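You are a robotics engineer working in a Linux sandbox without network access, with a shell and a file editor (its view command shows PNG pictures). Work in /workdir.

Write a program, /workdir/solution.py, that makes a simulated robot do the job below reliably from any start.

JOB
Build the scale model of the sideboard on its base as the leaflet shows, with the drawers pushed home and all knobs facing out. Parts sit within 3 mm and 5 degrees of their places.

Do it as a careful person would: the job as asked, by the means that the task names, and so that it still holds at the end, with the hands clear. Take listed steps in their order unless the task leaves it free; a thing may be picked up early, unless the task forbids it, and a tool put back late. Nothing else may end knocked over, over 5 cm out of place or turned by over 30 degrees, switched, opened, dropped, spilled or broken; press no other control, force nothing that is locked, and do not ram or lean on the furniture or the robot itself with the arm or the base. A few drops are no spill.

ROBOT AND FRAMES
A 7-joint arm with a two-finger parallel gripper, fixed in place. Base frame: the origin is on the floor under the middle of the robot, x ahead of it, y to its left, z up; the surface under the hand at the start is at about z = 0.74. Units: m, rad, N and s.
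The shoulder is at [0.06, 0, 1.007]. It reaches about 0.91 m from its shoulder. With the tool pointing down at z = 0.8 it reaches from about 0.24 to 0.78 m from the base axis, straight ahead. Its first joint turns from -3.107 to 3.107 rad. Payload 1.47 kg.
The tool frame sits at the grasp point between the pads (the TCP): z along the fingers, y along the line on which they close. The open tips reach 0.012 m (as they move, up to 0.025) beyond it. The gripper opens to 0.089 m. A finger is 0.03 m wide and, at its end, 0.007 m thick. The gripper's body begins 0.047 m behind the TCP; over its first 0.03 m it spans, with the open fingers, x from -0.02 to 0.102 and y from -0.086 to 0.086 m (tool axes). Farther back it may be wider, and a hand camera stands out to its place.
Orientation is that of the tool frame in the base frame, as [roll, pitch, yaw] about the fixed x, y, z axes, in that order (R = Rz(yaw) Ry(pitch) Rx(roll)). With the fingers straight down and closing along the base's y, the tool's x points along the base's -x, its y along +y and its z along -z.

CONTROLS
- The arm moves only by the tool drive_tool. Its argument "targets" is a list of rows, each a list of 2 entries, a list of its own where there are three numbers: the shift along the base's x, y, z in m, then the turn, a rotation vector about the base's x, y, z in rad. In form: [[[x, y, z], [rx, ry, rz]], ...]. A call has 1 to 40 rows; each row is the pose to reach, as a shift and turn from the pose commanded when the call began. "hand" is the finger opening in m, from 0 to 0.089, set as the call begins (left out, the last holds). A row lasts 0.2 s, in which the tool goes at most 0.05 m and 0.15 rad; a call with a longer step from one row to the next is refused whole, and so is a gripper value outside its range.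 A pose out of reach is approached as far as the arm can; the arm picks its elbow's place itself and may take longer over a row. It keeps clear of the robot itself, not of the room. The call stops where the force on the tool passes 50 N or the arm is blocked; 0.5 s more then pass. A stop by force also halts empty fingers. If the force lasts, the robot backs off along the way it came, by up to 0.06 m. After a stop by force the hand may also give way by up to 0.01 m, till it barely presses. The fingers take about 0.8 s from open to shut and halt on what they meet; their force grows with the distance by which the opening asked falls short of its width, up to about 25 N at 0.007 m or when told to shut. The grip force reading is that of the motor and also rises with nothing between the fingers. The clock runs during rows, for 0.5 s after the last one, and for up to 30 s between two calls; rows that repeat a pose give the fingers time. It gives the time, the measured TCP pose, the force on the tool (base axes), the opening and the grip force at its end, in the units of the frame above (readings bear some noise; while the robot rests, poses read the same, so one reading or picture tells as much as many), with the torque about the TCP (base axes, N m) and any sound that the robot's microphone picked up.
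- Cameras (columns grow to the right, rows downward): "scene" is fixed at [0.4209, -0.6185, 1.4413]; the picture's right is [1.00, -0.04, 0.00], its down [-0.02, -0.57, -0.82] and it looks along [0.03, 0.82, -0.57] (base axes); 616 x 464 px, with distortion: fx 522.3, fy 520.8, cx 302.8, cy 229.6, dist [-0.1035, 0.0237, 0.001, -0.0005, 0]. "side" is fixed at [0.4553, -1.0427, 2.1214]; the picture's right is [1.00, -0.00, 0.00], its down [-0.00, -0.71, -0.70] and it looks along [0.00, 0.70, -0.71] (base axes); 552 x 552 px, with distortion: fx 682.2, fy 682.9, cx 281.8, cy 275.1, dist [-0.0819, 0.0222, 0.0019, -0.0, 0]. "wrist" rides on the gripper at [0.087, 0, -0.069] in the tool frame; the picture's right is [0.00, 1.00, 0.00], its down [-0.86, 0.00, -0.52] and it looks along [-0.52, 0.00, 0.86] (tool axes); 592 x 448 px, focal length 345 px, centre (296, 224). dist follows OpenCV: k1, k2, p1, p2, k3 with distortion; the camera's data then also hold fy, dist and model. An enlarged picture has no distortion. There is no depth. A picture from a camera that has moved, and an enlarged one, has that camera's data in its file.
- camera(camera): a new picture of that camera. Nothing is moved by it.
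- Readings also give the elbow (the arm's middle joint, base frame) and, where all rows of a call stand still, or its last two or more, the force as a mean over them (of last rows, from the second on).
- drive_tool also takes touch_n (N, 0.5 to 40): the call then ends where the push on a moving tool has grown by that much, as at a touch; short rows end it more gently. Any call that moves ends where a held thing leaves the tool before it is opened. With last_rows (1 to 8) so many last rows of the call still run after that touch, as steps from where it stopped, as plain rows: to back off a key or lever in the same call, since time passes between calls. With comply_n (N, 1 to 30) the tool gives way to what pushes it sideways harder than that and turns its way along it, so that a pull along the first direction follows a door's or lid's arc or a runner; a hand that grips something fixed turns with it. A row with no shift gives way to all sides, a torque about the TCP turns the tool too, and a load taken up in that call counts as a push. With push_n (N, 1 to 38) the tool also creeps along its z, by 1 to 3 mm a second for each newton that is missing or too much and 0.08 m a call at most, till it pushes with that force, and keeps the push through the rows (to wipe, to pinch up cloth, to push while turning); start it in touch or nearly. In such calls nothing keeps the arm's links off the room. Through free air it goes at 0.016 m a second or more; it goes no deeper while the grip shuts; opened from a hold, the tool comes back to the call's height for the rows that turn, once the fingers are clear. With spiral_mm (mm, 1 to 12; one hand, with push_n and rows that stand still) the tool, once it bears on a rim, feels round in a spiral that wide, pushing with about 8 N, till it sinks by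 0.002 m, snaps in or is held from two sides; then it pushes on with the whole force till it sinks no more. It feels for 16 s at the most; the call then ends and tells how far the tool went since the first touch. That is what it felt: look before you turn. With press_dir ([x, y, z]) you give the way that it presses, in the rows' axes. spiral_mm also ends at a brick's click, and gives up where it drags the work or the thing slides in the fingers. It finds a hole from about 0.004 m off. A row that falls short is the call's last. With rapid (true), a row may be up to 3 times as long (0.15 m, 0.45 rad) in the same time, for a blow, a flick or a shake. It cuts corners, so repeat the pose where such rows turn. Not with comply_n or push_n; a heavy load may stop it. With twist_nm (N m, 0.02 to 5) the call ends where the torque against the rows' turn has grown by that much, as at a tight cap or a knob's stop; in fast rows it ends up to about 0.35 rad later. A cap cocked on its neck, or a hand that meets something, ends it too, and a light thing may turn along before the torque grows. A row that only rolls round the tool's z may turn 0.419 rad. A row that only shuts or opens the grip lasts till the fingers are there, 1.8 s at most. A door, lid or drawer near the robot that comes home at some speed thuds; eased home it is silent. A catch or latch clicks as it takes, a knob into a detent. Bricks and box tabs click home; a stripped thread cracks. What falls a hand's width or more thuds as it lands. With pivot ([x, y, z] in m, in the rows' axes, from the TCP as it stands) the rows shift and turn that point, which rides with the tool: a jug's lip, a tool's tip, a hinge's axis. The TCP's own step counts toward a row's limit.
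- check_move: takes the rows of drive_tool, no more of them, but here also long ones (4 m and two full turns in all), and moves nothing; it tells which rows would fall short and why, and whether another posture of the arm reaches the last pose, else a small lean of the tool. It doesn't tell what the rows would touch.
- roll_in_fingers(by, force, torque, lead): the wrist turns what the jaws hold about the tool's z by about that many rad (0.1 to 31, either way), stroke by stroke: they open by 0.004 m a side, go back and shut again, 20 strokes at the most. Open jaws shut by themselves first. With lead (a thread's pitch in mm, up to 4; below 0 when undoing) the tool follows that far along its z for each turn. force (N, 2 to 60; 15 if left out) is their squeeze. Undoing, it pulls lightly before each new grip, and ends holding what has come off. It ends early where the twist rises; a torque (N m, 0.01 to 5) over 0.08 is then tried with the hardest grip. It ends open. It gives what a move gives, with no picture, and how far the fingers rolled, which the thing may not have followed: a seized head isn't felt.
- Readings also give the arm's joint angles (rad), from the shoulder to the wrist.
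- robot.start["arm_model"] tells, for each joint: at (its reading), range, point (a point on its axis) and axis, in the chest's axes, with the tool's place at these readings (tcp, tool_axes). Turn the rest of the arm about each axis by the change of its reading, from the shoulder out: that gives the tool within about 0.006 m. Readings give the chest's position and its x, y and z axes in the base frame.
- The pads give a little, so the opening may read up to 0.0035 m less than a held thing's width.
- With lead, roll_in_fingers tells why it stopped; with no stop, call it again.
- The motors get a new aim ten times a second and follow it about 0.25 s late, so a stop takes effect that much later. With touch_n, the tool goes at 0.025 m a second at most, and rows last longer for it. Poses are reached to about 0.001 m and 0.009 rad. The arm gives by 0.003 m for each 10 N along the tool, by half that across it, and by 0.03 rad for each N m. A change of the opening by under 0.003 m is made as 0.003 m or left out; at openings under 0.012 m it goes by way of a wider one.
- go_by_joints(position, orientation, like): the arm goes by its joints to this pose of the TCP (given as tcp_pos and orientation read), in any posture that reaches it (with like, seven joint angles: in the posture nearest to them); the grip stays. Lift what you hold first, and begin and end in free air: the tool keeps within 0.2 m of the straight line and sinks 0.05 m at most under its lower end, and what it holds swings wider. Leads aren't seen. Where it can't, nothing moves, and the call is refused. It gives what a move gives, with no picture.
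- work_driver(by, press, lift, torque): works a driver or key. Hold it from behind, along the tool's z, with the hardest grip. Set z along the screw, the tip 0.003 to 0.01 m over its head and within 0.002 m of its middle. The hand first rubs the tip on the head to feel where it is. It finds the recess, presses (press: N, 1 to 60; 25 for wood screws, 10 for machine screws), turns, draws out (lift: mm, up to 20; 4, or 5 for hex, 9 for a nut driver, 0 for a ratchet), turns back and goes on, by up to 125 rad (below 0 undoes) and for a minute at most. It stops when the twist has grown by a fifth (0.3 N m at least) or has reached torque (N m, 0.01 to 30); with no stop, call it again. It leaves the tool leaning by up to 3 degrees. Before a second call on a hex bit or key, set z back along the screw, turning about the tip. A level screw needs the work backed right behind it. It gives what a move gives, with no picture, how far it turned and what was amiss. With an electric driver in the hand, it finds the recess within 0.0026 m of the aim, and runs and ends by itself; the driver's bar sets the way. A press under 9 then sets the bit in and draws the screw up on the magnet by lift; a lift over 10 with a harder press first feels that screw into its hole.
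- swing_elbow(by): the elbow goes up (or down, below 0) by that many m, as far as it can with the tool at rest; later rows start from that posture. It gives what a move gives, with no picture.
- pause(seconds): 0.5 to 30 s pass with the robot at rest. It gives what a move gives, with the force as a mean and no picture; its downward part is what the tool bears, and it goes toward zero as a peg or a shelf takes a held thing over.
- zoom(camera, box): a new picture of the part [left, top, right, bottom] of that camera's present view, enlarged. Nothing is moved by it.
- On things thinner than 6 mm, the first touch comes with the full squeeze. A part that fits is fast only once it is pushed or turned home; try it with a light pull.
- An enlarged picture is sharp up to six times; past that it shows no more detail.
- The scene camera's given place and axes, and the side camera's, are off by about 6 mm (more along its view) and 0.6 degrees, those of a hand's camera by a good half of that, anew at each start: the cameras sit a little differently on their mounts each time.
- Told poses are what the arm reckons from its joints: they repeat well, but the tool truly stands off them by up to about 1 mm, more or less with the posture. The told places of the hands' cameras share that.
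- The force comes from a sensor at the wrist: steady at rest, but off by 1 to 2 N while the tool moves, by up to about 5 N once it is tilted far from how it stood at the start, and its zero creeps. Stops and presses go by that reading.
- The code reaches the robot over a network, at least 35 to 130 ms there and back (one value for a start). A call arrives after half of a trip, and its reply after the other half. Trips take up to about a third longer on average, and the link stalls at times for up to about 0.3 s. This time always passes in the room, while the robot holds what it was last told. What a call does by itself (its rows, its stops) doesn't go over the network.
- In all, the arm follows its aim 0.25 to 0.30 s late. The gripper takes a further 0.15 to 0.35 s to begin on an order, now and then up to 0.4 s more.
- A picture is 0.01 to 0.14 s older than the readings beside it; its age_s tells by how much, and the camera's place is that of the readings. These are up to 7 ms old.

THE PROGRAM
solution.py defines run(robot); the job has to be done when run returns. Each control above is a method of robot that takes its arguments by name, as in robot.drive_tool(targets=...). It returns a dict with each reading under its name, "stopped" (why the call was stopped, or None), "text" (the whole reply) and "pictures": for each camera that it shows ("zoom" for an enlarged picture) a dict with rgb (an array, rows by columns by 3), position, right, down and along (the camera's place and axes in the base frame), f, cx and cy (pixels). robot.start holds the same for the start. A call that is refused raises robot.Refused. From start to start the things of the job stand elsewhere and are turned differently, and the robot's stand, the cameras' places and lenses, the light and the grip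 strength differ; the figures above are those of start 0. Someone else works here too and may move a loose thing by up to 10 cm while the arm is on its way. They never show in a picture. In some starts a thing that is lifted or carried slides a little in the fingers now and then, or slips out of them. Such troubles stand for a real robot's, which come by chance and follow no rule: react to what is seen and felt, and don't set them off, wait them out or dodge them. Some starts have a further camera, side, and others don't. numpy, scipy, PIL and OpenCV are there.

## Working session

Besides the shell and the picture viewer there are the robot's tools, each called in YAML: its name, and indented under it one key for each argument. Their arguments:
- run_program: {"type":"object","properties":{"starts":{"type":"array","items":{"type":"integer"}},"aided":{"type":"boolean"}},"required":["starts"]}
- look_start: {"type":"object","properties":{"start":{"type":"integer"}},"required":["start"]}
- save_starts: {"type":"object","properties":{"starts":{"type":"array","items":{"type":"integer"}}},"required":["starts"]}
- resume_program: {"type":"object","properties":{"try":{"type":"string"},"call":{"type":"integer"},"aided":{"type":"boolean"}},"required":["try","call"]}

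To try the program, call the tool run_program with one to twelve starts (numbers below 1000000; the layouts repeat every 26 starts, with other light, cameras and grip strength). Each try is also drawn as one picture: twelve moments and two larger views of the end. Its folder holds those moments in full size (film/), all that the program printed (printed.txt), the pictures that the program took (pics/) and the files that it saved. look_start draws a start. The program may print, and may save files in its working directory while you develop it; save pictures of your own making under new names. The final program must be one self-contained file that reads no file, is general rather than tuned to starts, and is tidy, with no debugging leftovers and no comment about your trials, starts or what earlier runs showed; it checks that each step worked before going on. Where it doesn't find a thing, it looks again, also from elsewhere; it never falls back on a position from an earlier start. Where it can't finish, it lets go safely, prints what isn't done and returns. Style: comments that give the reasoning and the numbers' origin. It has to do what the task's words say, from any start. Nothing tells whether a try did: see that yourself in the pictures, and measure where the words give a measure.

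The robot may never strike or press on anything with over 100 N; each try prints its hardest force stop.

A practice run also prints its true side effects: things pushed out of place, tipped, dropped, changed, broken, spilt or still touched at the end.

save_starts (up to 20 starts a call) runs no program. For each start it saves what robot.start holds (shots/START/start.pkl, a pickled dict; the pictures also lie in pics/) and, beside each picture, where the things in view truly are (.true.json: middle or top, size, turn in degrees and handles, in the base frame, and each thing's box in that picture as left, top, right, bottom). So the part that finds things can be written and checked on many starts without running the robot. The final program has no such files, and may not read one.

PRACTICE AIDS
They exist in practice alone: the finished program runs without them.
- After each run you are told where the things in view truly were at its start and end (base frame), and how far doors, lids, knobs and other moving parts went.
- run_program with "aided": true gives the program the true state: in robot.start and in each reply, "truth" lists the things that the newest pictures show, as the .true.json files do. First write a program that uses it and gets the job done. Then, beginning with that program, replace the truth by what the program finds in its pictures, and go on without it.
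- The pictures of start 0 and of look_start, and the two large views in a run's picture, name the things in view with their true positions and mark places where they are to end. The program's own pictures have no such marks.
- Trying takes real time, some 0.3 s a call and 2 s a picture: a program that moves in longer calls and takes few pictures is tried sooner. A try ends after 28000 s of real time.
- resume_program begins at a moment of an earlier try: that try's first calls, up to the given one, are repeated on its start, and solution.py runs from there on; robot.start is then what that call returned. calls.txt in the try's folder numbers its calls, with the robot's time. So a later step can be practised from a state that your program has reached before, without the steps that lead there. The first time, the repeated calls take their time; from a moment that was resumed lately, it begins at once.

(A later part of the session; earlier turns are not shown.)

```bash
cd /workdir && cat src/e_bench.py
```

```text
# ---------------------------------------------------------------------------- the bench

BENCH_TOP = Solids.of([block(3000, 3000, (TABLE - 100, TABLE))])
ON_BENCH = pose(TABLE * Z)
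# Along and across the base, this covers all of the bench that the arm reaches.
WORK_AREA = (-750, 800), (-350, 480)


class Part(Thing):
    """A part of the kit, or a holder; home is the pose at which it was first found."""

    def __init__(self, kind, frame):
        super().__init__(kind.shape, frame, kind)
        self.home, self.seated, self.strayed = frame, False, False


def resting(shape, turn=np.eye(4)):
    """The pose of the shape, turned so, on the bench top under the robot's origin."""
    return shifted(turn, (TABLE - shape.solids.at(turn).span(Z)[0]) * Z)


def levelled(kind, frame):
    """The pose, made level if a board lies nearly so, and set on the bench if it nearly touches it."""
    if kind in BOARDS and abs(frame[2, 1]) > np.cos(np.radians(2.5)):
        frame = turned(frame, frame[:3, 3], np.cross(frame[:3, 1], Z) * frame[2, 1], np.degrees(1))
    sunk = TABLE - kind.shape.solids.at(frame).span(Z)[0]
    return shifted(frame, sunk * Z * (sunk > -1.5))


def colours_at(views, points, blockers):
    """For each point, the sum of its colours in the views that show it."""
    return sum(view.colours(points) * view.shows(points, blockers)[:, None] for view in views)


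def redness(views, points):
    """(R - G) / (R + G) at each point: below 0 on the green bench, about 0.2 on the dark wood."""
    red, green, _ = colours_at(views, points, Solids()).T
    return (red - green) / (red + green + 1)


def likeness(views, kind, fit, blockers):
    """The evidence for a part that stands in a rack. Grooves and knobs have few edges, so their colours count too."""
    if kind is END:
        # Its top is evenly bright across, where a divider's second pair of grooves is half as bright.
        outer, middle = (colours_at(views, apply(fit.frame, [(x, -35, 45), (x, 35, 45)]), blockers) for x in (-3.4, 0))
        return fit.evidence + 150 * outer.sum() / (middle.sum() + 1)
    if kind is DOOR:
        # The knob has a tinge of purple: by this measure 0.05 more than what shows where there is none.
        points = apply(fit.frame, list(itertools.product((-2, 0, 2), (-6, -8), [38.5])))
        knob = colours_at(views, points, blockers + kind.body.solids.at(fit.frame)).sum(0)
        return fit.evidence + 600 * knob @ (1, -2, 1) / (knob.sum() + 1)
    return fit.evidence


class Bench:
    """What stands where, and the looks by which it is found out."""

    def __init__(self, arm):
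        self.arm, self.base, self.fixtures, self.holders, self.parts = arm, None, [], [], []
        self.green = self.top = None
        self.cameras = [Camera(arm.robot, name) for name in arm.robot.start["pictures"] if name != "wrist"]

    def things(self, *without):
        return [thing for thing in self.fixtures + self.holders + self.parts if thing not in without]

    def obstacles(self, *without):
        return BENCH_TOP + solids_of(self.things(*without))

    def holder_of(self, part):
        return next((holder for holder in self.holders if holder.solids().gap(part.solids()) < 2), None)

    def load_of(self, holder):
        """The holder and the parts that move with it."""
        return [holder] + [part for part in self.parts if self.holder_of(part) is holder]

    def at_hand(self, kind):
        """The loose parts of a kind, without those that another lies on."""
        def clear_of(part, other):
            lifted = part.shape.solids.at(shifted(part.frame, 6 * Z))
            return other is part or lifted.gap(other.solids()) > min(0, part.solids().gap(other.solids())) - 2

        loose = [part for part in self.parts if part.kind is kind and not part.seated]
        return [part for part in loose if all(clear_of(part, other) for other in loose)] or loose

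    def move_to_view(self, point, away, **choices):
        obstacles = self.obstacles()
        self.arm.travel(self.arm.view_poses(point, away, obstacles, **choices)[0], obstacles, opening=WIDEST)

    def look_at(self, point, away, points=(), **choices):
        self.move_to_view(point, away, **choices)
        return self.arm.look(points)

    def watch(self, points, margin=15.0):
        """A view of the points from each fixed camera."""
        return [View(camera.picture(camera.whole.told, points, margin), camera.lens, self.arm.solids())
                for camera in self.cameras]

    def sweep(self, bearings, radius):
        """Pictures straight down from 0.6 m above the bench, well above all that stands on it."""
        tools = [self.arm.joints.from_polar([bearing, radius, TABLE + 490, 0, 0, -31.1]) for bearing in bearings]
        if distance(tools[-1], self.arm.at) < distance(tools[0], self.arm.at):
            tools.reverse()
        views = []
        for tool in tools:
            self.arm.travel(tool, self.obstacles(), opening=WIDEST)
            views.append(self.arm.look())
        return views

    def detect(self, plan, shape, rest, count, known, headings=360, plausible=lambda frame: True):
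        """Up to count good fits of the shape that overlap neither each other nor the known things."""
        blockers, spread = solids_of(known), leeway(6, 6, 0.7, 0.3, 0.3, 4)
        fits = []
        for guess in plan.candidates(shape, rest, 3 + 2 * count, headings):
            # From above, a drawer looks much the same whichever way it is turned.
            for turn in (0, 90, 180, 270) if shape is DRAWER.shape else (0,):
                start = turned(guess, guess[:3, 3], Z, turn)
                fits.append(refine(plan.views, shape, start, spread, blockers, reaches=(6, 3, 2)))
        found = []
        for fit in sorted(fits, key=lambda fit: -fit.evidence):
            solids = shape.solids.at(fit.frame)
            if len(found) < count and fit.score > 0.62 and solids.gap(blockers) > -4 and plausible(fit.frame):
                found.append(fit)
                blockers += solids
        return found

    def find_base(self, views):
        def fits_from(guess):
            # Until the camera's seat is known the views disagree, so each is fitted by itself.
            return [refine([view], BASE, guess, leeway(6, 6, 3, 0.3, 0.3, 4), Solids(), reaches=(8, 5, 3, 2))
                    for view in views]

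        guesses = Plan(views, np.eye(4), (-300, 850), (-850, 850)).candidates(BASE, pose(BASE_TOP * Z), 5, 180)
        fits = max(map(fits_from, guesses), key=lambda fits: sum(fit.evidence for fit in fits))
        best = max(fits, key=lambda fit: fit.evidence)
        if best.evidence < 25:
            raise Trouble("the base is not to be seen")
        frame = pose((*best.frame[:2, 3], BASE_TOP)) @ spin(Z, heading(best.frame[:3, 0]))
        self.base = Thing(BASE, frame if frame[:2, 1] @ frame[:2, 3] > 0 else frame @ spin(Z, 180))

    def calibrate(self, views):
        """Fits the base, which is level and at a known height, together with the camera's seat.

        It takes views from near and far, with the hand turned as it will be at work. The seat is
        off by up to 10 mm, too far for the edges to draw it in. So the base is first found in
        each view by itself: the shift of the camera that makes these agree is the first guess.
        """
        lens, base = self.arm.camera.lens, self.base
        lens.offset = np.eye(4)
        rows, places, close_ups = [np.r_[0, 0, 0, 3 * Z]], [3 * BASE_TOP], []
        for x, away, roll, slant in ((0, 330, 0, 0), (-90, 240, 90, 31), (0, 240, 0, 31), (90, 240, -90, 31)):
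            view = self.look_at(apply(base.frame, (x, 0, 0)), away, rolls=(roll, 0), slants=(slant, 15))
            fit = locate([view], BASE, base.frame, leeway(24, 24, 12, 0, 0, 1), leeway(5, 5, 5, 0.3, 0.3, 1),
                         Solids(), step=2.0)
            close_ups.append(view)
            if fit.score > 0.7:
                rows += list(np.c_[-view.told[:3, :3], np.eye(3)])
                places += list(fit.frame[:3, 3])
        guess = np.linalg.lstsq(np.r_[rows, 0.1 * np.eye(6)[:3]], np.r_[places, 0, 0, 0], rcond=None)[0]
        lens.offset = pose(guess[:3])
        fit = refine(views + close_ups, BASE, pose((*guess[3:5], BASE_TOP), turn_of(base.frame)),
                     leeway(8, 8, 0.3, 0.05, 0.05, 2), Solids(), reaches=(6, 4, 3, 2, 1, 0.6), calibrate=True)
        if fit.score < 0.75:
            lens.offset = np.eye(4)
            raise Trouble("the base does not fit its pictures")
        base.frame = fit.frame

    def find_leaflet(self, views):
        """It stands somewhere behind the base and matters only as an obstacle."""
        def fit_from(frame, span):
            return locate(views, LEAFLET, frame, leeway(span, span, 0, 0, 0, span / 3.5), leeway(8, 8, 1, 0.5, 0.5, 3),
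                          Solids(), step=5.0)

        guesses = [self.base.frame @ pose((x, y, TABLE - BASE_TOP)) for x in (-160, 0, 160) for y in (180, 330)]
        fits = [fit_from(fit_from(guess, 80).frame, 30) for guess in guesses]
        best = max(fits, key=lambda fit: fit.shown * (fit.score - 0.4))
        return [Thing(LEAFLET, best.frame)] if best.score > 0.45 else []

    def map_top(self, views):
        """Notes where the bare green top shows, on a 10 mm grid; its hull is the bench's outline."""
        grid = np.array(list(itertools.product(range(-700, 700, 10), range(-400, 300, 10), [TABLE - BASE_TOP])))
        points = apply(self.base.frame, grid)
        red = redness(views, points)
        green = (red < np.percentile(red, 15) / 2).reshape(140, 70).astype(np.uint8)
        green = cv2.morphologyEx(green, cv2.MORPH_OPEN, np.ones((3, 3))).ravel() > 0
        self.top = cv2.convexHull(points[green, :2].astype(np.float32))
        # It will be bare, too, where the loose parts and their shadows are now.
        covered = solids_of(self.parts).grown(30.0).contain(points) & [self.inside(point) > 0 for point in points]
        self.green = points[green | covered, :2]

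    def inside(self, point):
        """How far the point lies within the bench's outline."""
        return cv2.pointPolygonTest(self.top, (float(point[0]), float(point[1])), True)

    def bare_spots(self, size, part):
        """Poses, square to the base, on patches of this size that are free for the part; the handiest first."""
        scaled = 2 * self.green @ self.base.frame[:2, :2] / size
        filled = cKDTree(scaled).query_ball_point(scaled, 1.0, p=np.inf, return_length=True)
        patch, things, taken = Solids.of([block(*size, (TABLE, TABLE + 50))]), solids_of(self.things(part)), []
        for k in np.argsort(np.abs(np.linalg.norm(self.green - self.arm.joints.shoulder[:2], axis=1) - 520)):
            if filled[k] >= 0.97 * filled.max() and all(np.linalg.norm(scaled[k] - other) > 0.85 for other in taken):
                spot = pose((*self.green[k], 0)) @ spin(Z, heading(self.base.frame[:3, 0]))
                if patch.at(spot).gap(things) > 5:
                    taken.append(scaled[k])
                    yield spot

    def find_kit(self, views):
        """The holders and the loose parts, roughly. Until stock is taken, a holder counts as full."""
        plan = Plan(views, self.base.frame, *WORK_AREA)
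        holders, parts = [], []
        for kind in (TRAY, BOARD_RACK, WALL_RACK):
            found = self.detect(plan, kind.full, ON_BENCH, 1, self.fixtures + holders, 360 if kind is TRAY else 180)
            if not found:
                raise Trouble(f"the {kind.name} is not to be seen")
            holders.append(Part(kind, found[0].frame))
            holders[-1].shape = kind.full

        def dark(frame):
            return np.median(redness(views, apply(frame, np.linspace((-170, 0, 6), (170, 0, 6), 30)))) > 0.06

        for kind, count, options in ((PLANK, 2, {"headings": 180, "plausible": dark}), (DRAWER, 3, {})):
            known = self.fixtures + holders + parts
            found = self.detect(plan, kind.shape, resting(kind.shape), count, known, **options)
            if len(found) < count:
                raise Trouble(f"a {kind.name} is not to be seen")
            parts += [Part(kind, fit.frame) for fit in found]
        self.holders, self.parts = holders, parts

    def take_stock(self, thing):
        """Looks down on a holder from three sides and tells which part stands in which spot."""
        holder = thing.kind
        spots = np.array([spot[:3, 3] for spot in holder.spots])
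        along = np.eye(3)[np.ptp(spots, axis=0).argmax()]
        top = holder.full.solids.span(Z)[1] * Z
        corners = thing.solids().corners()
        views = [self.look_at(apply(thing.frame, top + offset * along), 230, corners) for offset in (-90, 0, 90)]
        thing.frame = refine(views, holder.full, thing.frame, leeway(3, 3, 0.5, 0.2, 0.2, 1), self.obstacles(thing),
                             reaches=(3, 2, 1)).frame
        merits, fits = {}, {}
        for k, spot in enumerate(holder.spots):
            blockers = Shape.joined(holder.members[:k + 1] + holder.members[k + 2:]).solids.at(thing.frame)
            for kind in set(holder.kinds):
                # Uprights may lean in their slots, about their feet.
                foot = thing.frame @ spot @ pose(kind.shape.solids.span(Z)[0] * Z)
                spans = leeway(1, 1, 0, 0, 4 * (holder is WALL_RACK), 0)
                turns = (0,) if any(turn[2, 2] > 0 for turn in kind.alike[1:]) else (0, 180)
                ways = [locate(views, kind.shape, thing.frame @ spot @ spin(Z, turn), spans,
                               leeway(2, 2, 0.5, 2, 2, 1), blockers, foot) for turn in turns]
                rated = [likeness(views, kind, fit, blockers) for fit in ways]
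                merits[k, kind], fits[k, kind] = max(rated), ways[np.argmax(rated)]
        kinds = max(itertools.permutations(holder.kinds), key=lambda order: sum(map(merits.get, enumerate(order))))
        thing.shape = holder.shape
        self.parts += [Part(kind, fits[k, kind].frame) for k, kind in enumerate(kinds)]

    def settle(self, camera, views):
        """Corrects a fixed camera's pose by what the hand camera has found; gives whether that worked."""
        things = [thing for thing in self.things() if thing.shape is not LEAFLET]
        whole, told = Shape.joined([(thing.shape, thing.frame) for thing in things]), camera.whole.told
        # It is told to within about 6 mm and 0.6 degrees; the search covers three times that.
        fit = locate(views, whole, np.eye(4), leeway(0, 0, 0, 2, 2, 2), leeway(6, 6, 12, 0.5, 0.5, 0.5),
                     self.obstacles(*things), told, step=4.0)
        camera.lens.offset = inverse(told) @ inverse(fit.frame) @ told
        return fit.score > 0.6

    def survey(self):
        """Finds everything; while something is missing, pictures from other places are added."""
        views, calibrated = [], False
        for bearings, radius in ((range(-90, 109, 33), 560), (range(-75, 106, 30), 420), (range(-80, 101, 20), 640)):
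            views += self.sweep(bearings, radius)
            try:
                if not calibrated:
                    self.find_base(views)
                    self.fixtures = [self.base] + self.find_leaflet(views)
                    self.calibrate(views)
                    self.fixtures = [self.base] + (self.find_leaflet(views) or self.fixtures[1:])
                    calibrated = True
                self.find_kit(views)
                self.map_top(views)
                break
            except Trouble as trouble:
                missing = trouble
        else:
            raise missing
        outline = solids_of([self.base] + self.holders).corners()
        watched = []
        for holder in sorted(self.holders, key=lambda holder: heading(holder.frame[:3, 3])):
            self.take_stock(holder)
            watched.append(self.watch(outline, 30.0))
        self.cameras = [camera for camera, views in zip(self.cameras, zip(*watched)) if self.settle(camera, views)]

    def review(self):
        """Looks at the whole model; gives whether all that was seated is still there. What has gone counts as loose."""
        def shown_in(views, part):
            fit = refine(views, part.shape, part.frame, leeway(1, 1, 1, 1, 1, 1), self.obstacles(part))
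            print(f"  review {part.kind.name} {fit.score:.2f} {fit.shown:.0f}")  # DEV
            # An empty place scores up to 0.6, from its neighbours' edges.
            return fit.score > 0.62 or fit.shown < 30

        middle, corners = apply(self.base.frame, 50 * Z), self.base.solids().grown(50.0).corners()
        overview = self.watch(corners) + [self.look_at(middle, 330, rolls=(135, -135, 90, -90, 0), slants=(31, 15))]
        seated = [part for part in self.parts if part.seated]
        for part in seated:
            # Shade can hide the few edges that one side shows, so a part in doubt is looked at from all round.
            part.seated = shown_in(overview, part) or shown_in(self.look_about(part.frame[:3, 3]), part)
        return all(part.seated for part in seated)

    def follow_holder(self, views, holder, missing=None):
        """Finds a holder anew, since it is loose, and moves its parts with it."""
        moving = self.load_of(holder)
        whole = Shape.joined([(thing.shape, inverse(holder.frame) @ thing.frame)
                              for thing in moving if thing is not missing])
        known = self.things(missing, *moving)
        fit = refine(views, whole, holder.frame, leeway(3, 3, 0.3, 0.1, 0.1, 2), solids_of(known), reaches=(4, 2, 1))
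        if fit.score < 0.6:
            plan = Plan(views, holder.frame @ spin(Z, -60), (-300, 300), (-300, 300))
            fit = next(iter(self.detect(plan, whole, ON_BENCH, 1, known, 120)), Fit(holder.frame))
        change = fit.frame @ inverse(holder.frame)
        for thing in moving:
            thing.frame = change @ thing.frame

    def remeasure(self, views, middle, part, *unseen):
        """Measures the loose parts that this one may have knocked; an upright leans in its slot by up to 9 degrees."""
        for other in self.parts:
            if other is not part and not other.seated and np.linalg.norm(other.frame[:3, 3] - middle) < 100:
                foot = other.frame @ pose(other.shape.solids.span(Z)[0] * Z)
                spans = leeway(3, 3, 0, 0, 12 * (other.kind in (END, DIVIDER)), 0)
                fit = locate(views, other.shape, other.frame, spans, leeway(2, 2, 0.5, 1, 2, 2),
                             self.obstacles(other, *unseen), foot)
                if fit.score > 0.6:
                    other.frame = fit.frame

    def room_for(self, part):
        """Gives a test of whether the part could lie at a pose, if it may overlap others by so much."""
        # It may stand in a holder's slot, reach 3.4 mm into the model's grooves, and push loose parts aside.
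        loose = [other for other in self.parts if other is not part and not other.seated]
        solid = self.obstacles(part, *self.holders, *loose)
        taken = sum((other.kind.body.solids.at(other.frame).grown(1.5) for other in loose), solids_of(self.holders))

        def test(frame, overlap=6.0):
            return (self.inside(frame[:3, 3]) > 0 and not taken.contain(frame[None, :3, 3])[0]
                    and part.kind.body.solids.at(frame).gap(solid, 0.0) > -overlap)

        return test

    def recognise(self, views, part, guesses):
        """Takes the best of the guesses at the part's body, tried each way round; gives whether one fits."""
        kind, blockers, spread, room = part.kind, self.obstacles(part), leeway(4, 4, 4, 6, 6, 6), self.room_for(part)

        def best_first(fits, overlap):
            borne = [fit for fit in fits if kind.shape.solids.at(fit.frame).gap(blockers) < 5]
            return sorted((fit for fit in borne if room(fit.frame, overlap)), key=lambda fit: -fit.evidence)

        swaps = {tuple(np.abs(turn).round().ravel()): turn for turn in kind.mistakes()}.values()
        bodies = best_first((refine(views, kind.body, guess @ turn, spread, blockers, reaches=(8, 5, 2, 1))
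                             for guess in [part.frame, *guesses] if room(guess, 12.0) for turn in swaps), 9.0)
        fits = best_first((refine(views, kind.shape, body.frame @ turn, spread, blockers, reaches=(6, 3, 2, 1, 0.6))
                           for body in bodies[:3] for turn in kind.mistakes()), 5.0)
        stay = refine(views, kind.shape, part.frame, spread / 4, blockers)
        # A few edges fit by chance almost anywhere, so a new pose needs about a whole view's worth.
        # Where its other ways round look the same, it keeps the one it had.
        best = max([stay] + [fit for fit in fits if fit.evidence > 50],
                   key=lambda fit: fit.evidence + 30 * (fit is stay))
        print("  recognised", [(round(float(f.score), 2), round(f.shown), f.frame[:3, 3].round().tolist()) for f in [stay] + fits[:3]])  # DEV
        if best.score < 0.7:
            return False
        part.frame = levelled(kind, best.frame)
        return True

    def flat_guesses(self, plan, kind):
        """Likely poses of a part that lies on the bench, or flat on a holder, on the base or on the model."""
        thinnest_first = sorted(zip(kind.size, (spin(Y, 90), spin(X, 90), UPRIGHT)), key=lambda side: side[0])
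        rests = [resting(kind.body, turn) for _, turn in thinnest_first[:1 if kind is PLANK else 3]]
        guesses = [guess for rest in rests for guess in plan.candidates(kind.body, rest, 10, 180)]
        bearers, underside = self.obstacles().grown(4.0), -kind.size.min() / 2 * Z
        for thing in [self.base, *self.holders[:1], *[part for part in self.parts if part.seated][:1]]:
            raised = plan.candidates(kind.body, shifted(rests[0], (thing.solids().span(Z)[1] - TABLE) * Z), 25, 180)
            guesses += [guess for guess in raised if bearers.contain(guess[None, :3, 3] + underside)[0]][:6]
        return guesses

    def search_near(self, views, part, middle):
        """Brings the things round the middle up to date, then looks for the part among the edges that are left."""
        for holder in self.holders:
            if np.linalg.norm(holder.frame[:3, 3] - middle) < 200:
                self.follow_holder(views, holder, part)
        self.remeasure(views, middle, part, part)
        strays, room = Strays(views, middle, self.things(part)), self.room_for(part)
        guesses = self.flat_guesses(Plan(views, pose(middle), (-300, 300), (-300, 300)), part.kind)
        for span in (70, 150):
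            low, high = np.r_[middle[:2] - span, TABLE], middle + (span, span, 75)
            guesses += strays.poses(part.kind.body, low, high, room)[:8]
        found = self.recognise(views, part, guesses)
        if found:
            self.remeasure(views, part.frame[:3, 3], part)
        return found

    def look_about(self, middle):
        """Six views of a spot from places far apart, and those of the fixed cameras."""
        arm = self.arm
        tools = arm.view_poses(middle, 300, self.obstacles())
        chosen, views = tools[:1], []
        while len(chosen) < min(6, len(tools)):
            chosen.append(max(tools, key=lambda tool: min(distance(tool @ MOUNT, other @ MOUNT) for other in chosen)))
        for tool in sorted(chosen, key=lambda tool: arm.joints.polar(tool)[3]):
            arm.travel(tool, self.obstacles(), opening=WIDEST)
            # The arm may hide the spot from the fixed cameras, so they look at the start and at the end.
            views += [arm.look()] + (self.watch(middle, 170.0) if not views else [])
        return views + self.watch(middle, 170.0)

    def find_again(self, part, spot):
        """Looks for a part that has fallen or been moved: round the spot first, then all over the bench."""
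        part.strayed = True
        for radius in (560, 420, 640, None):
            over_base = self.base.solids().gap(Solids(np.eye(3), spot, (0, 0, 500))) < 0
            middle = np.r_[spot[:2], 45 + (BASE_TOP if over_base else TABLE)]
            if self.search_near(self.look_about(middle), part, middle):
                return
            if radius:
                views = self.sweep(range(-84, 109, 16), radius)
                self.recognise(views, part, self.flat_guesses(Plan(views, self.base.frame, *WORK_AREA), part.kind))
                spot = part.frame[:3, 3]
        raise Trouble(f"the {part.kind.name} is lost")
```

```bash
cd /workdir && cat dev/state.py; grep -n "" runs/065_start3016/calls.txt | sed -n '400,470p' | cut -c1-200; ls runs/065_start3016/film
```

```text
from dev.rec import *
class FakeArm: pass
def bench_from(st,R):
    b=Bench.__new__(Bench); b.arm=FakeArm(); b.arm.joints=Kinematics(R['start']); b.cameras=[]
    b.green,b.top=st['green'],st['top']; b.fixtures=[]; b.holders=[]; b.parts=[]
    for n,f in st['fixtures']:
        g=globals()[n]
        if isinstance(g,Holder): b.holders.append(Part(g,f))
        else: b.fixtures.append(Thing(g,f))
    b.base=b.fixtures[0]
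    for n,f,*r in st['parts']:
        p=Part(globals()[n],f); p.seated=r[-1]; b.parts.append(p)
    return b
400:400 716.5 s drive_tool
401:401 720.1 s drive_tool
402:402 720.3 s zoom
403:403 721.4 s drive_tool
404:404 724.6 s drive_tool
405:405 725.8 s drive_tool
406:406 727.0 s drive_tool
407:407 733.3 s drive_tool
408:408 735.1 s drive_tool
409:409 735.2 s zoom
410:410 735.2 s zoom
411:411 735.3 s zoom
412:412 737.5 s drive_tool
413:413 737.6 s zoom
414:414 737.6 s zoom
415:415 737.7 s zoom
416:416 739.3 s drive_tool
417:417 741.1 s drive_tool
418:418 747.5 s drive_tool
419:419 748.7 s drive_tool
420:420 749.9 s drive_tool
421:421 751.4 s drive_tool
422:422 751.5 s zoom
423:423 751.6 s zoom
424:424 751.7 s zoom
425:425 754.1 s drive_tool
426:426 756.4 s go_by_joints
427:427 761.8 s drive_tool
428:428 761.9 s zoom
429:429 767.2 s drive_tool
430:430 768.6 s drive_tool
431:431 768.6 s zoom
432:432 769.9 s drive_tool
433:433 770.0 s zoom
434:434 771.1 s drive_tool
435:435 774.5 s drive_tool
436:436 775.7 s drive_tool
437:437 777.0 s drive_tool
438:438 778.5 s drive_tool
439:439 784.1 s drive_tool
440:440 787.8 s drive_tool
441:441 787.8 s camera
442:442 787.9 s zoom
443:443 788.0 s zoom
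444:444 791.4 s drive_tool
445:445 791.5 s camera
446:446 795.1 s drive_tool
447:447 795.2 s camera
448:448 797.6 s drive_tool
449:449 797.6 s camera
450:450 800.1 s drive_tool
451:451 800.1 s camera
452:452 803.8 s drive_tool
453:453 803.8 s camera
454:454 803.9 s zoom
455:455 804.0 s zoom
456:456 834.0 s zoom
457:457 834.1 s zoom
458:458 837.4 s drive_tool
459:459 837.4 s camera
460:460 843.3 s drive_tool
461:461 846.9 s drive_tool
462:462 847.0 s zoom
463:463 848.1 s drive_tool
464:464 851.5 s drive_tool
465:465 852.9 s drive_tool
466:466 854.1 s drive_tool
467:467 860.5 s drive_tool
468:468 862.3 s drive_tool
469:469 862.4 s zoom
470:470 862.5 s zoom
00_0s.png
01_25s.png
02_109s.png
03_155s.png
04_195s.png
05_252s.png
06_353s.png
07_442s.png
08_572s.png
09_747s.png
10_1053s.png
11_1223s.png
```

```bash
cd /workdir && cat src/d_kit.py
```

```text
# ---------------------------------------------------------------------------- the kit
# Sizes were measured in rectified close-ups of the hand camera. Each part has the model's
# axes, as it stands in the model, and its origin in the middle of its main body.

UPRIGHT, FACE_UP = np.eye(4), spin(X, -90)


class Handle:
    """Where a part can be pinched: the fingers come from up to the point and close along the axis.

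    depths are how far the tips may pass the point, the best first. Handles with a cost of 2 or
    more are for parts that have fallen over. A board that lies can be raised by a handle with a
    lever, which is the length from there to the opposite edge.
    """

    def __init__(self, point, up, axis, width, depths, cost=0.0, rolls=(0,), lever=0.0, steepest=60):
        self.point, self.up, self.axis, self.width = np.array(point, float), up, axis, width
        self.depths, self.cost, self.rolls, self.lever = depths, cost, rolls, lever
        self.pitches = [pitch for pitch in (0, -8, 8, -18, 18, -30, 30, -45, 45, -60, 60) if abs(pitch) <= steepest]


class Grasp:
    """The tool's pose in the part's frame. It is pitched about the closing axis, and rolled off it."""

    PAD = np.array([(x, 0, -z) for x in np.linspace(-15, 15, 11) for z in range(38)])

    def __init__(self, handle, turn, depth, flip, pitch, roll):
        up, closing = handle.up, flip * handle.axis
        square = np.eye(4)
        square[:3, :3] = np.c_[np.cross(closing, -up), closing, -up]
        square = square @ spin(Y, pitch)
        tool = square @ spin(X, roll)
        # The patch of the pad that lies on the part is centred under the handle's point.
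        pad = apply(tool, self.PAD)
        heights = pad @ up - (pad @ up).min()
        patch = pad[heights <= depth].mean(0)
        self.depth = depth + handle.width / 2 * abs(np.sin(np.radians(roll)))
        tip = handle.point - patch + up * (patch @ up - (pad @ up).min() - self.depth)
        behind = pose(-tip_reach(handle.width) * Z)
        self.tool = turn @ shifted(tool, tip) @ behind
        # A thin part turns to lie flat between the pads; a wide one mostly stays as it was met.
        self.flat = turn @ shifted(square, tip) @ behind
        self.closed = self.flat if handle.width < 20 else self.tool
        self.point, self.up = apply(turn, handle.point), turn[:3, :3] @ up
        self.lever = handle.lever * (not roll)
        # 6 mm a side clears the error of a located part, and 3.5 mm frees one that is let go.
        self.width, self.opening = handle.width, min(handle.width + 12, WIDEST)
        self.release = np.clip(handle.width + 7, 12.0, WIDEST)
        # 12 mm under the width gives the full squeeze, and keeps the tips off the bench if they miss.
        self.squeeze = handle.width - 12 if handle.width > 24 else 0.0
        self.cost = handle.cost + handle.depths.index(depth) + abs(pitch) / 20 + abs(roll) / 4


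class Kind:
    """A sort of part. alike lists the axes about which half a turn leaves it the same.

    size is that of its main body. Between two moves it may be set on the bench, turned as in rests.
    """

    def __init__(self, name, shape, size, alike, handles, rests=()):
        self.name, self.shape, self.size, self.handles, self.rests = name, shape, np.array(size), handles, rests
        self.alike = [np.eye(4)] + [spin(axis, 180) for axis in alike]
        self.body = Shape([block(*size)])

    def grasps(self):
        """All ways to pinch it, the plainest first."""
        grasps = [Grasp(handle, *choice) for handle in self.handles for choice in itertools.product(
            self.alike, handle.depths, (-1, 1), handle.pitches, handle.rolls)]
        distinct = {tuple(grasp.tool.round(2).ravel()): grasp for grasp in reversed(grasps)}.values()
        free = [grasp for grasp in distinct
                if hand(max(grasp.opening - 2, grasp.width + 1)).at(grasp.tool).gap(self.shape.solids) > 0]
        return sorted(free, key=lambda grasp: grasp.cost)

    def nearest(self, frame, other):
        """The pose, among those that look the same as frame, that is turned least from other."""
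        return min((frame @ turn for turn in self.alike), key=lambda option: angle_between(option, other))

    def mistakes(self):
        """The turns after which its body has nearly the same outline, but the part is another way round."""
        turns = []
        for vector in Rotation.create_group("O").as_rotvec():
            turn = pose(turn=vector)
            if (np.abs(np.abs(turn[:3, :3]) @ self.size - self.size).max() < 21
                    and all(angle_between(self.nearest(turn, other), other) > 1 for other in turns)):
                turns.append(turn)
        return turns


def wall_kind(name, sides):
    """An upright, 10 x 80 x 90 with 7 mm tenons; grooves and a shelf ledge on the given sides."""
    blocks = [block(10, 65, 90), block((-1.7 if -1 in sides else -5, 1.7), 75, 90)]
    blocks += [block((5 * s, 9 * s), 64, (-7, -3), 0.4) for s in sides]
    handles = [Handle((0, 0, 45), Z, X, 10, (22,)), Handle((0, 0, 45), Z, Y, 80, (22,), 2)]
    for end in (-1, 1):
        blocks += [block(10, (37.5 * end, 40 * end), 90), block(6, (14 * end, 28 * end), 104, 1.2, 0.2)]
        blocks += [block((5 * s, 9 * s), (29 * end, 32 * end), (-3, 0), 0.4) for s in sides]
        handles += [Handle((12 * end, 0, 45), Z, Y, 80, (26,), 2), Handle((0, 40 * end, 25), end * Y, X, 10, (22,), 2)]
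        handles += [Handle((5 * end, 0, z), end * X, Y, 80, (8,), 2) for z in (0, 30)]
    # Where the open hand has no room, a lying upright is fetched by its ledge, or else by a tenon.
    handles += [Handle((9, 0, -5), X, Z, 4, (3.2,), 3, steepest=8)]
    # On its ledge it lies with its top down by 4.8 degrees.
    rests = [spin(Y, 94.8), spin(X, 90)]
    if len(sides) == 1:
        handles += [Handle((-3, y, z), -X, Y, 14, (6.5,), 5, steepest=0) for y in (-21, 21) for z in (-61.5, 61.5)]
        rests += [spin(Y, -90), spin(X, -90)]
    rests.sort(key=lambda rest: abs(rest[2, 1]))
    return Kind(name, Shape(blocks), (10, 80, 90), [Z] * (len(sides) - 1), handles, rests)


def shelf_kind(name, length):
    # On the tray the tips pass below the shelf. At the end of its reach the hand may lean out by up to 7 degrees,
    # about the slope of the shelf's diagonal between the pads; at more, the squeeze turns it out of the fingers.
    handles = [Handle((x, 0, 3), Z, Y, 56, depths, 1.5 * (x > 0), {-roll, roll}) for x in (0, length / 2 - 18)
               for roll, depths in ((0, (10, 4.7)), (4, (10,)), (7, (9,)))]
    handles += [Handle((0, 0, 3), Z, X, length, (4.7,), 2)] * (length < WIDEST)
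    return Kind(name, Shape([block(length, 56, 6, 0.8)]), (length, 56, 6), (X, Y, Z), handles, [UPRIGHT])


def board_handles(length, middles):
    """A board's handles on its upper edge, and others on all edges for when it has fallen."""
    handles = [Handle((x, 0, 44.5), Z, Y, 4, (16, 6), 0, (0, -4, 4), 89) for x in middles]
    handles += [Handle((0, 0, -44.5), -Z, Y, 4, (16, 6), 2, lever=89)]
    for side in (-1, 1):
        handles += [Handle((x * (length / 2 - 10), 0, 44.5 * side), side * Z, Y, 4, (16, 6), 2) for x in (-1, 1)]
        handles += [Handle((side * length / 2, 0, z), side * X, Y, 4, (16, 6), 2, lever=length) for z in (-28, 0, 28)]
        # Where no finger gets under it, it is carried by two opposite edges to a rack's rim.
        for axis, width in ((X, length), (Z, 89))[length > WIDEST:]:
            for depth, cost, steepest in ((8, 2, 18), (3.2, 3, 0)):
                handles.append(Handle((0, 2 * side, 0), side * Y, axis, width, (depth,), cost + (width == WIDEST),
                                      steepest=steepest))
    return handles


def board_kind(name, length):
    return Kind(name, Shape([block(length, 4, 89, 0.8)]), (length, 4, 89), (X, Y, Z), board_handles(length, [0]))


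WALL_X = np.array([-174.0, -72.0, 0.0, 72.0, 174.0])
BAY_X = (WALL_X[1:] + WALL_X[:-1]) / 2
END, DIVIDER = wall_kind("end", (1,)), wall_kind("divider", (-1, 1))
WIDE_SHELF, NARROW_SHELF = shelf_kind("wide shelf", 91), shelf_kind("narrow shelf", 61)
WIDE_BOARD, NARROW_BOARD = board_kind("wide backboard", 98), board_kind("narrow backboard", 68)
# A door is taken beside its knob; it has five dark slats on both faces.
DOOR = Kind("door", Shape([block(98, 4, 89, 0.8), block(7.5, (-10, -4), (34.5, 40.5))],
                          marks=[block((x - 3.8, x + 3.8), 4.3, 62, 0.0) for x in range(-30, 31, 15)]), (98, 4, 89), (),
            board_handles(98, [-23, 23]) + [Handle((0, -10, 37.5), -Y, X, 7.5, (7,), 2)])
BOARDS = WIDE_BOARD, NARROW_BOARD, DOOR
# Only the front, above the knob, can be held while a drawer goes in. The other handles fetch it.
DRAWER = Kind("drawer", Shape([block(61, (-36, -31), 41, 0.6), block(9.5, (-46, -36), 9.5, None),
                               block((-29, -26), (-31, 36), (-20.5, 15.5)), block((26, 29), (-31, 36), (-20.5, 15.5)),
                               block(52, (33, 36), (-20.5, 15.5)), block(52, (-31, 33), (-20.5, -17.5))]),
              (59, 72, 39), (),
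              [Handle((0, -33.5, 20.5), Z, Y, 5, (12,)), Handle((0, 12, 15.5), Z, X, 58, (25,), 0.5),
               Handle((-27.5, 0, 15.5), Z, X, 3, (15,), 1), Handle((27.5, 0, 15.5), Z, X, 3, (15,), 1),
               Handle((0, 34.5, 15.5), Z, Y, 3, (15,), 1), Handle((0, 12, -20.5), -Z, X, 58, (25,), 2),
               Handle((0, -36, 0), -Y, X, 61, (14,), 2), Handle((0, 36, 0), Y, X, 58, (25,), 2),
               Handle((-29, 0, 0), -X, Y, 72, (20,), 2), Handle((29, 0, 0), X, Y, 72, (20,), 2),
               # At the end of the arm's reach it is pinched across its nearest rim.
               Handle((0, -33.5, 20.5), Z, X, 61, (18,), 2), Handle((0, 28, 15.5), Z, X, 58, (18,), 2),
               Handle((-22, 0, 15.5), Z, Y, 72, (14,), 2), Handle((22, 0, 15.5), Z, Y, 72, (14,), 2)],
              # Upside down it slopes, since its front is 5 mm higher than its back.
              [UPRIGHT, FACE_UP, spin(Y, 90), spin(Y, -90), spin(X, 184.3)])
# No finger fits between the two planks, so the second one is held by its upper 6 mm only.
PLANK = Kind("top plank", Shape([block(370, 41.6, 11)], [block((x - 3.25, x + 3.25), 14.5, (-5.5, 2)) for x in WALL_X]),
             (370, 41.6, 11), (Z,),
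             [Handle((0, 0, 5.5), Z, Y, 41.6, (9,)), Handle((0, 0, 5.5), Z, Y, 41.6, (6,), 1, steepest=18),
              Handle((0, 0, -5.5), -Z, Y, 41.6, (9,), 2), Handle((0, 20.8, 0), Y, Z, 11, (22,), 2),
              # Fallen onto the model, it is taken beside the middle divider.
              Handle((24, 0, 5.5), Z, Y, 41.6, (9, 6), 2, (0, -10, 10), steepest=18)], [UPRIGHT])

BASE_TOP = TABLE + 32.0
BASE = Shape([block(364, 80, (-11, 0)), block(320, 106, (-32, -17), None)],
             [block((x - 3.25, x + 3.25), (13.75 * s, 28.25 * s), (-8, 0)) for x in WALL_X for s in (-1, 1)])


class Place:
    """Where a part of a kind belongs, and the straight way on which it gets there.

    stroke is the length of that way from where the part first could touch the model. A part
    may be let go short of home by one of the given lengths, to be pushed the rest of the way.
    """

    def __init__(self, kind, frame, way, stroke, shorts=(0.0,), holder=None, bare=False):
        self.kind, self.frame, self.way, self.stroke = kind, frame, way, stroke
        self.shorts, self.holder = shorts, holder
        # How far short of it a touch may come. On the bare bench any touch will do; a board's height
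        # in the hand is only known to 1.5 mm, but nothing can stop it that near home.
        self.slack = np.inf if bare else 2.7 if kind in BOARDS else 1.2
        # What it costs to get on from here, if the part is only set down to be taken anew.
        self.cost = 0.0
        # A drawer is carried above its floor, by about half of its 2 mm of room under the ledges.
        self.lift = 1.2 * Z * (abs(way @ Z) < 0.5)

    def at(self, frame):
        return Place(self.kind, frame @ self.frame, frame[:3, :3] @ self.way, self.stroke, self.shorts)

    def proud(self, frame, points):
        """How far short of home these points of a part at this pose are."""
        return (apply(self.frame, points) - apply(self.kind.nearest(frame, self.frame), points)) @ self.way

    def contains(self, frame):
        """Whether the middle of a part at this pose is on the way in."""
        offset = (frame - self.frame)[:3, 3]
        return np.linalg.norm(np.cross(offset, self.way)) < 5 and abs(offset @ self.way) < self.stroke + 2

    def holds(self, frame):
        """Whether a part at this pose is on the way in and the right way round, though perhaps not home."""
        return self.contains(frame) and angle_between(self.kind.nearest(frame, self.frame), self.frame) < 8


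# The leaflet's steps 2 to 8; the base of step 1 is already on its jig. Walls sink by their
# 7 mm tenons, shelves rest on ledges 42 mm up, and the backboards stop the drawers.
BAYS = [(BAY_X[k], WIDE_SHELF, WIDE_BOARD) for k in (0, 3)] + [(BAY_X[k], NARROW_SHELF, NARROW_BOARD) for k in (1, 2)]
STEPS = [
    [Place(END, pose((WALL_X[k], 0, 45)) @ spin(Z, turn), -Z, 7) for k, turn in ((4, 180), (0, 0))],
    [Place(DIVIDER, pose((x, 0, 45)), -Z, 7) for x in WALL_X[3:0:-1]],
    [Place(shelf, pose((x, 0, 45)), -Z, 48) for x, shelf, _ in BAYS],
    [Place(board, pose((x, 35, 44.5)), -Z, 90) for x, _, board in BAYS],
    [Place(DRAWER, pose((BAY_X[k], -3, z + 20.5)), Y, 73, (0, 12)) for k, z in ((1, 0), (2, 0), (1, 48))],
    [Place(DOOR, pose((BAY_X[k], -35, 44.5)), -Z, 90) for k in (0, 3)],
    [Place(PLANK, pose((0, y, 95.5)), -Z, 7, np.arange(0, 8.6, 0.5)) for y in (21, -21)],
]


class Holder:
    """A rack or tray with its origin on the bench top; each spot may hold one of its kinds.

    sideways tells which kinds also fit a spot when turned over, and by which turns.
    """

    def __init__(self, name, blocks, spots, kinds, outlines, slot=None, sideways=()):
        slots = [block(*(np.add(spot[k], (-slot[k] / 2, slot[k] / 2)) for k in (0, 1)), (8, blocks[0][1][2]))
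                 for spot in spots if slot]
        self.name, self.shape, self.kinds = name, Shape(blocks, slots, spacing=4.0), kinds
        self.spots, self.sideways = [pose(spot) for spot in spots], dict(sideways)
        self.members = [(Shape(blocks, spacing=5.0), np.eye(4)), *zip(outlines, self.spots)]
        self.full = Shape.joined(self.members)


# Parts stand 8 mm above the bench in the racks' slots; the shelves lie on two rails.
WALL_RACK = Holder("rack of uprights", [block(222, 100, (0, 24.5))], [(46 * k, 0, 60) for k in range(-2, 3)],
                   [END] * 2 + [DIVIDER] * 3, [Shape([block(10, 80, 90)], spacing=5.0)] * 5, (12, 84),
                   {PLANK: [spin(Y, 90)]})
BOARD_RACK = Holder("rack of boards", [block(116, 218, (0, 25))], [(0, 38 * k - 95, 52.5) for k in range(6)],
                    [DOOR, NARROW_BOARD, WIDE_BOARD] * 2,
                    [Shape([block(length, 4, 89, 0.8)], spacing=5.0) for length in (98, 98, 68, 68, 98, 98)],
                    (102, 4.8), {kind: [spin(Y, 90)] + [spin(Y, -90)] * (kind is DOOR) for kind in BOARDS})
TRAY = Holder("tray", [block(208, 132, (0, 4), None), block(210, (-66, -30), (4, 18)), block(210, (30, 66), (4, 18))],
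              [(x, y, 21) for x in (-47, 62) for y in (-48, 48)], [WIDE_SHELF, NARROW_SHELF] * 2,
              [WIDE_SHELF.shape] * 2 + [NARROW_SHELF.shape] * 2)
RAIL_GRASPS = [Grasp(Handle((x, y, 18), Z, Y, 36, (10,)), UPRIGHT, 10, flip, pitch, 0)
               for x, y, flip, pitch in itertools.product((-20, -60, 62), (-48, 48), (-1, 1), (0, -18, 18))]
# The leaflet leans back by 30 degrees from its lower edge; the second box is its prop.
LEAFLET = Shape.joined([(Shape([block(422, (0, 3), (2, 304))], spacing=8.0), spin(X, -30))])
LEAFLET.solids += Solids.of([block(422, (60, 170), (0, 100))])
```

```bash
cd /workdir && ls runs/065_start3016/pics | awk -F_ '$1>=590' | grep png | tr '\n' ' '; cat mont.py; tail -5 runs/065_start3016/calls.txt
```

```text
590_wrist.png 591_zoom.png 592_zoom.png 594_wrist.png 598_wrist.png 599_zoom.png 600_zoom.png 602_wrist.png 604_wrist.png 606_wrist.png 608_wrist.png 612_wrist.png 613_zoom.png 614_zoom.png 615_zoom.png 617_zoom.png 619_wrist.png 623_wrist.png 624_zoom.png 625_zoom.png 627_wrist.png 629_wrist.png 631_wrist.png 633_wrist.png 637_wrist.png 638_zoom.png 639_zoom.png 640_zoom.png 642_zoom.png 644_wrist.png 645_zoom.png 646_zoom.png 648_wrist.png import sys, cv2, numpy as np
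def mont(files, out, cols=3, scale=1.0, labels=None):
    ims=[cv2.imread(f) if isinstance(f,str) else np.ascontiguousarray(f[...,::-1]) for f in files]
    ims=[cv2.resize(i,None,fx=scale,fy=scale,interpolation=cv2.INTER_AREA if scale<1 else cv2.INTER_CUBIC) for i in ims]
    h=max(i.shape[0] for i in ims); w=max(i.shape[1] for i in ims)
    rows=(len(ims)+cols-1)//cols
    M=np.zeros((rows*h,cols*w,3),np.uint8)
    for k,i in enumerate(ims):
        if labels: cv2.putText(i,str(labels[k]),(5,18),0,0.6,(0,255,255),2)
        M[(k//cols)*h:(k//cols)*h+i.shape[0],(k%cols)*w:(k%cols)*w+i.shape[1]]=i
    cv2.imwrite(out,M)
if __name__=='__main__':
    out=sys.argv[1]; cols=int(sys.argv[2]); sc=float(sys.argv[3]); fs=sys.argv[4:]
    mont(fs,out,cols,sc,[f.replace('runs/','').replace('pics/','').replace('.png','') for f in fs])
597 1220.1 s zoom
598 1220.2 s zoom
599 1221.4 s drive_tool
600 1221.5 s camera
601 1223.0 s drive_tool
```

View /workdir/runs/065_start3016/pics/633_wrist.png

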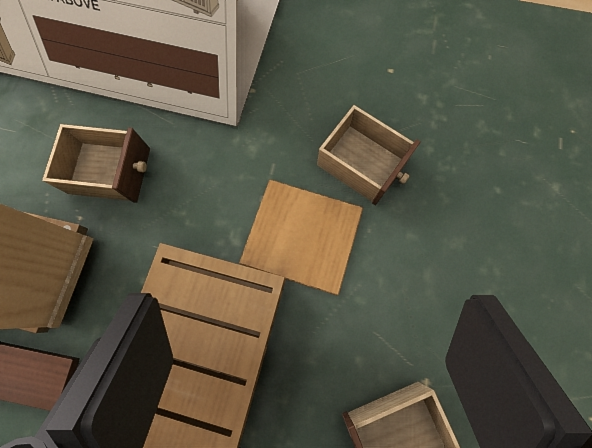

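```bash
cd /workdir && for d in runs/*; do n=${d##*start}; if [ -f $d/rec.pkl ] && [ $((n % 26)) -eq 0 ]; then echo $d; fi; done; cat dev/t_shelf4.py; cat dev/rec.py | head -40; cat runs/065_start3016/pics/633_wrist.json; nproc
```

```text
runs/008_start0
runs/009_start0
runs/011_start0
runs/014_start26
runs/019_start26
runs/020_start26
runs/021_start26
runs/022_start26
runs/028_start52
runs/029_start52
runs/032_start78
runs/034_start78
runs/035_start104
runs/036_start130
runs/039_start130
runs/040_start130
runs/042_start130
runs/043_start130
runs/048_start156
runs/051_start182
runs/058_start260
from dev.t_shelf3 import *
def one(job):
    L,x,y,left=job; c=next(c for c in FAR if c[0]==L); b,tray=world(c,ORDER[2:] if left else [])
    if L==17:
        for t in b.load_of(tray): t.frame=shifted(t.frame,(-11,-36,0))
    local=settle(W,x,y,0,ORDER[2:] if left else []); part=Part(W,tray.frame@local); b.parts.append(part); part.strayed=True
    return f"L{L} ({x},{y}) left {left} tilt {np.degrees(np.arcsin(-local[1,2])):.0f}: "+follow(b,part,tray)
if __name__=='__main__':
    with mp.Pool(2) as p:
        for o in p.imap(one,[(L,x,y,1) for L in (23,24,10,1,17,19,22) for x,y in ((-47,18),(-40,84),(-45,0))],1): print(o)
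from dev.lib import *
def loadrec(run):
    R=pickle.load(open(f'/workdir/runs/{run}/rec.pkl','rb'))
    lenses=[Lens() for l in R['lenses']]
    for l,o in zip(lenses,R['lenses']): l.offset=o
    class L:
        def __getitem__(s,i):
            d=R['views'][i]; t=d['told']
            v=View(dict(rgb=cv2.imdecode(d['png'],1),f=d['f'],cx=d['c'][0],cy=d['c'][1],right=t[:3,0],down=t[:3,1],along=t[:3,2],position=t[:3,3]/1000),lenses[d['lens']],unplain(d['robot'])); v.number=i
            return v
        def __len__(s): return len(R['views'])
        def of(s,r):
            vs=[s[i] for i in r['views']]
            for v,t in zip(vs,r['tolds']): v.told=t
            return vs
    return L(),R['rec'],R
def unplain(x):
    if isinstance(x,tuple) and x and isinstance(x[0],str):
        if x[0]=='Solids': return Solids(*x[1:])
        s=Shape.__new__(Shape); s.solids=unplain(x[1]); s.points,s.tangents,s.normals,s.chamfers,s.weights=[a.astype(float) for a in x[2:]]
        return s
    return x
def shape_of(r):
    if r['shape']=='guide': return unplain(r['guide'])
    g=globals()[r['shape']]
    return g if isinstance(g,Shape) else g.shape
def blockers_of(r): return [unplain(x) for x in r['args'] if isinstance(x,tuple) and isinstance(x[0],str)][0]
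if __name__=='__main__':
    run=sys.argv[1]; V,rec,R=loadrec(run)
    ims=[]
    for a in sys.argv[2:]:
        if a[0]=='r':
            r=rec[int(a[1:])]
            ims+=[draw(v,[Thing(shape_of(r),r['frame'])],1,blockers_of(r)) for v in V.of(r)[-3:]]
        else: ims.append(V[int(a)].image.astype(np.uint8))
    ims=[cv2.resize(i,(592,448)) for i in ims]
    mont(ims,'v/a.png',min(3,len(ims)) if len(ims)!=4 else 2,1.0 if len(ims)<=6 else 0.8)
{"position": [0.6941, 0.0825, 1.0748], "right": [0.8429, -0.5381, -0.003], "down": [-0.5205, -0.8141, -0.2576], "along": [0.1362, 0.2186, -0.9663], "f": 344.8, "cx": 296.0, "cy": 224.0, "age_s": 0.102}2
```

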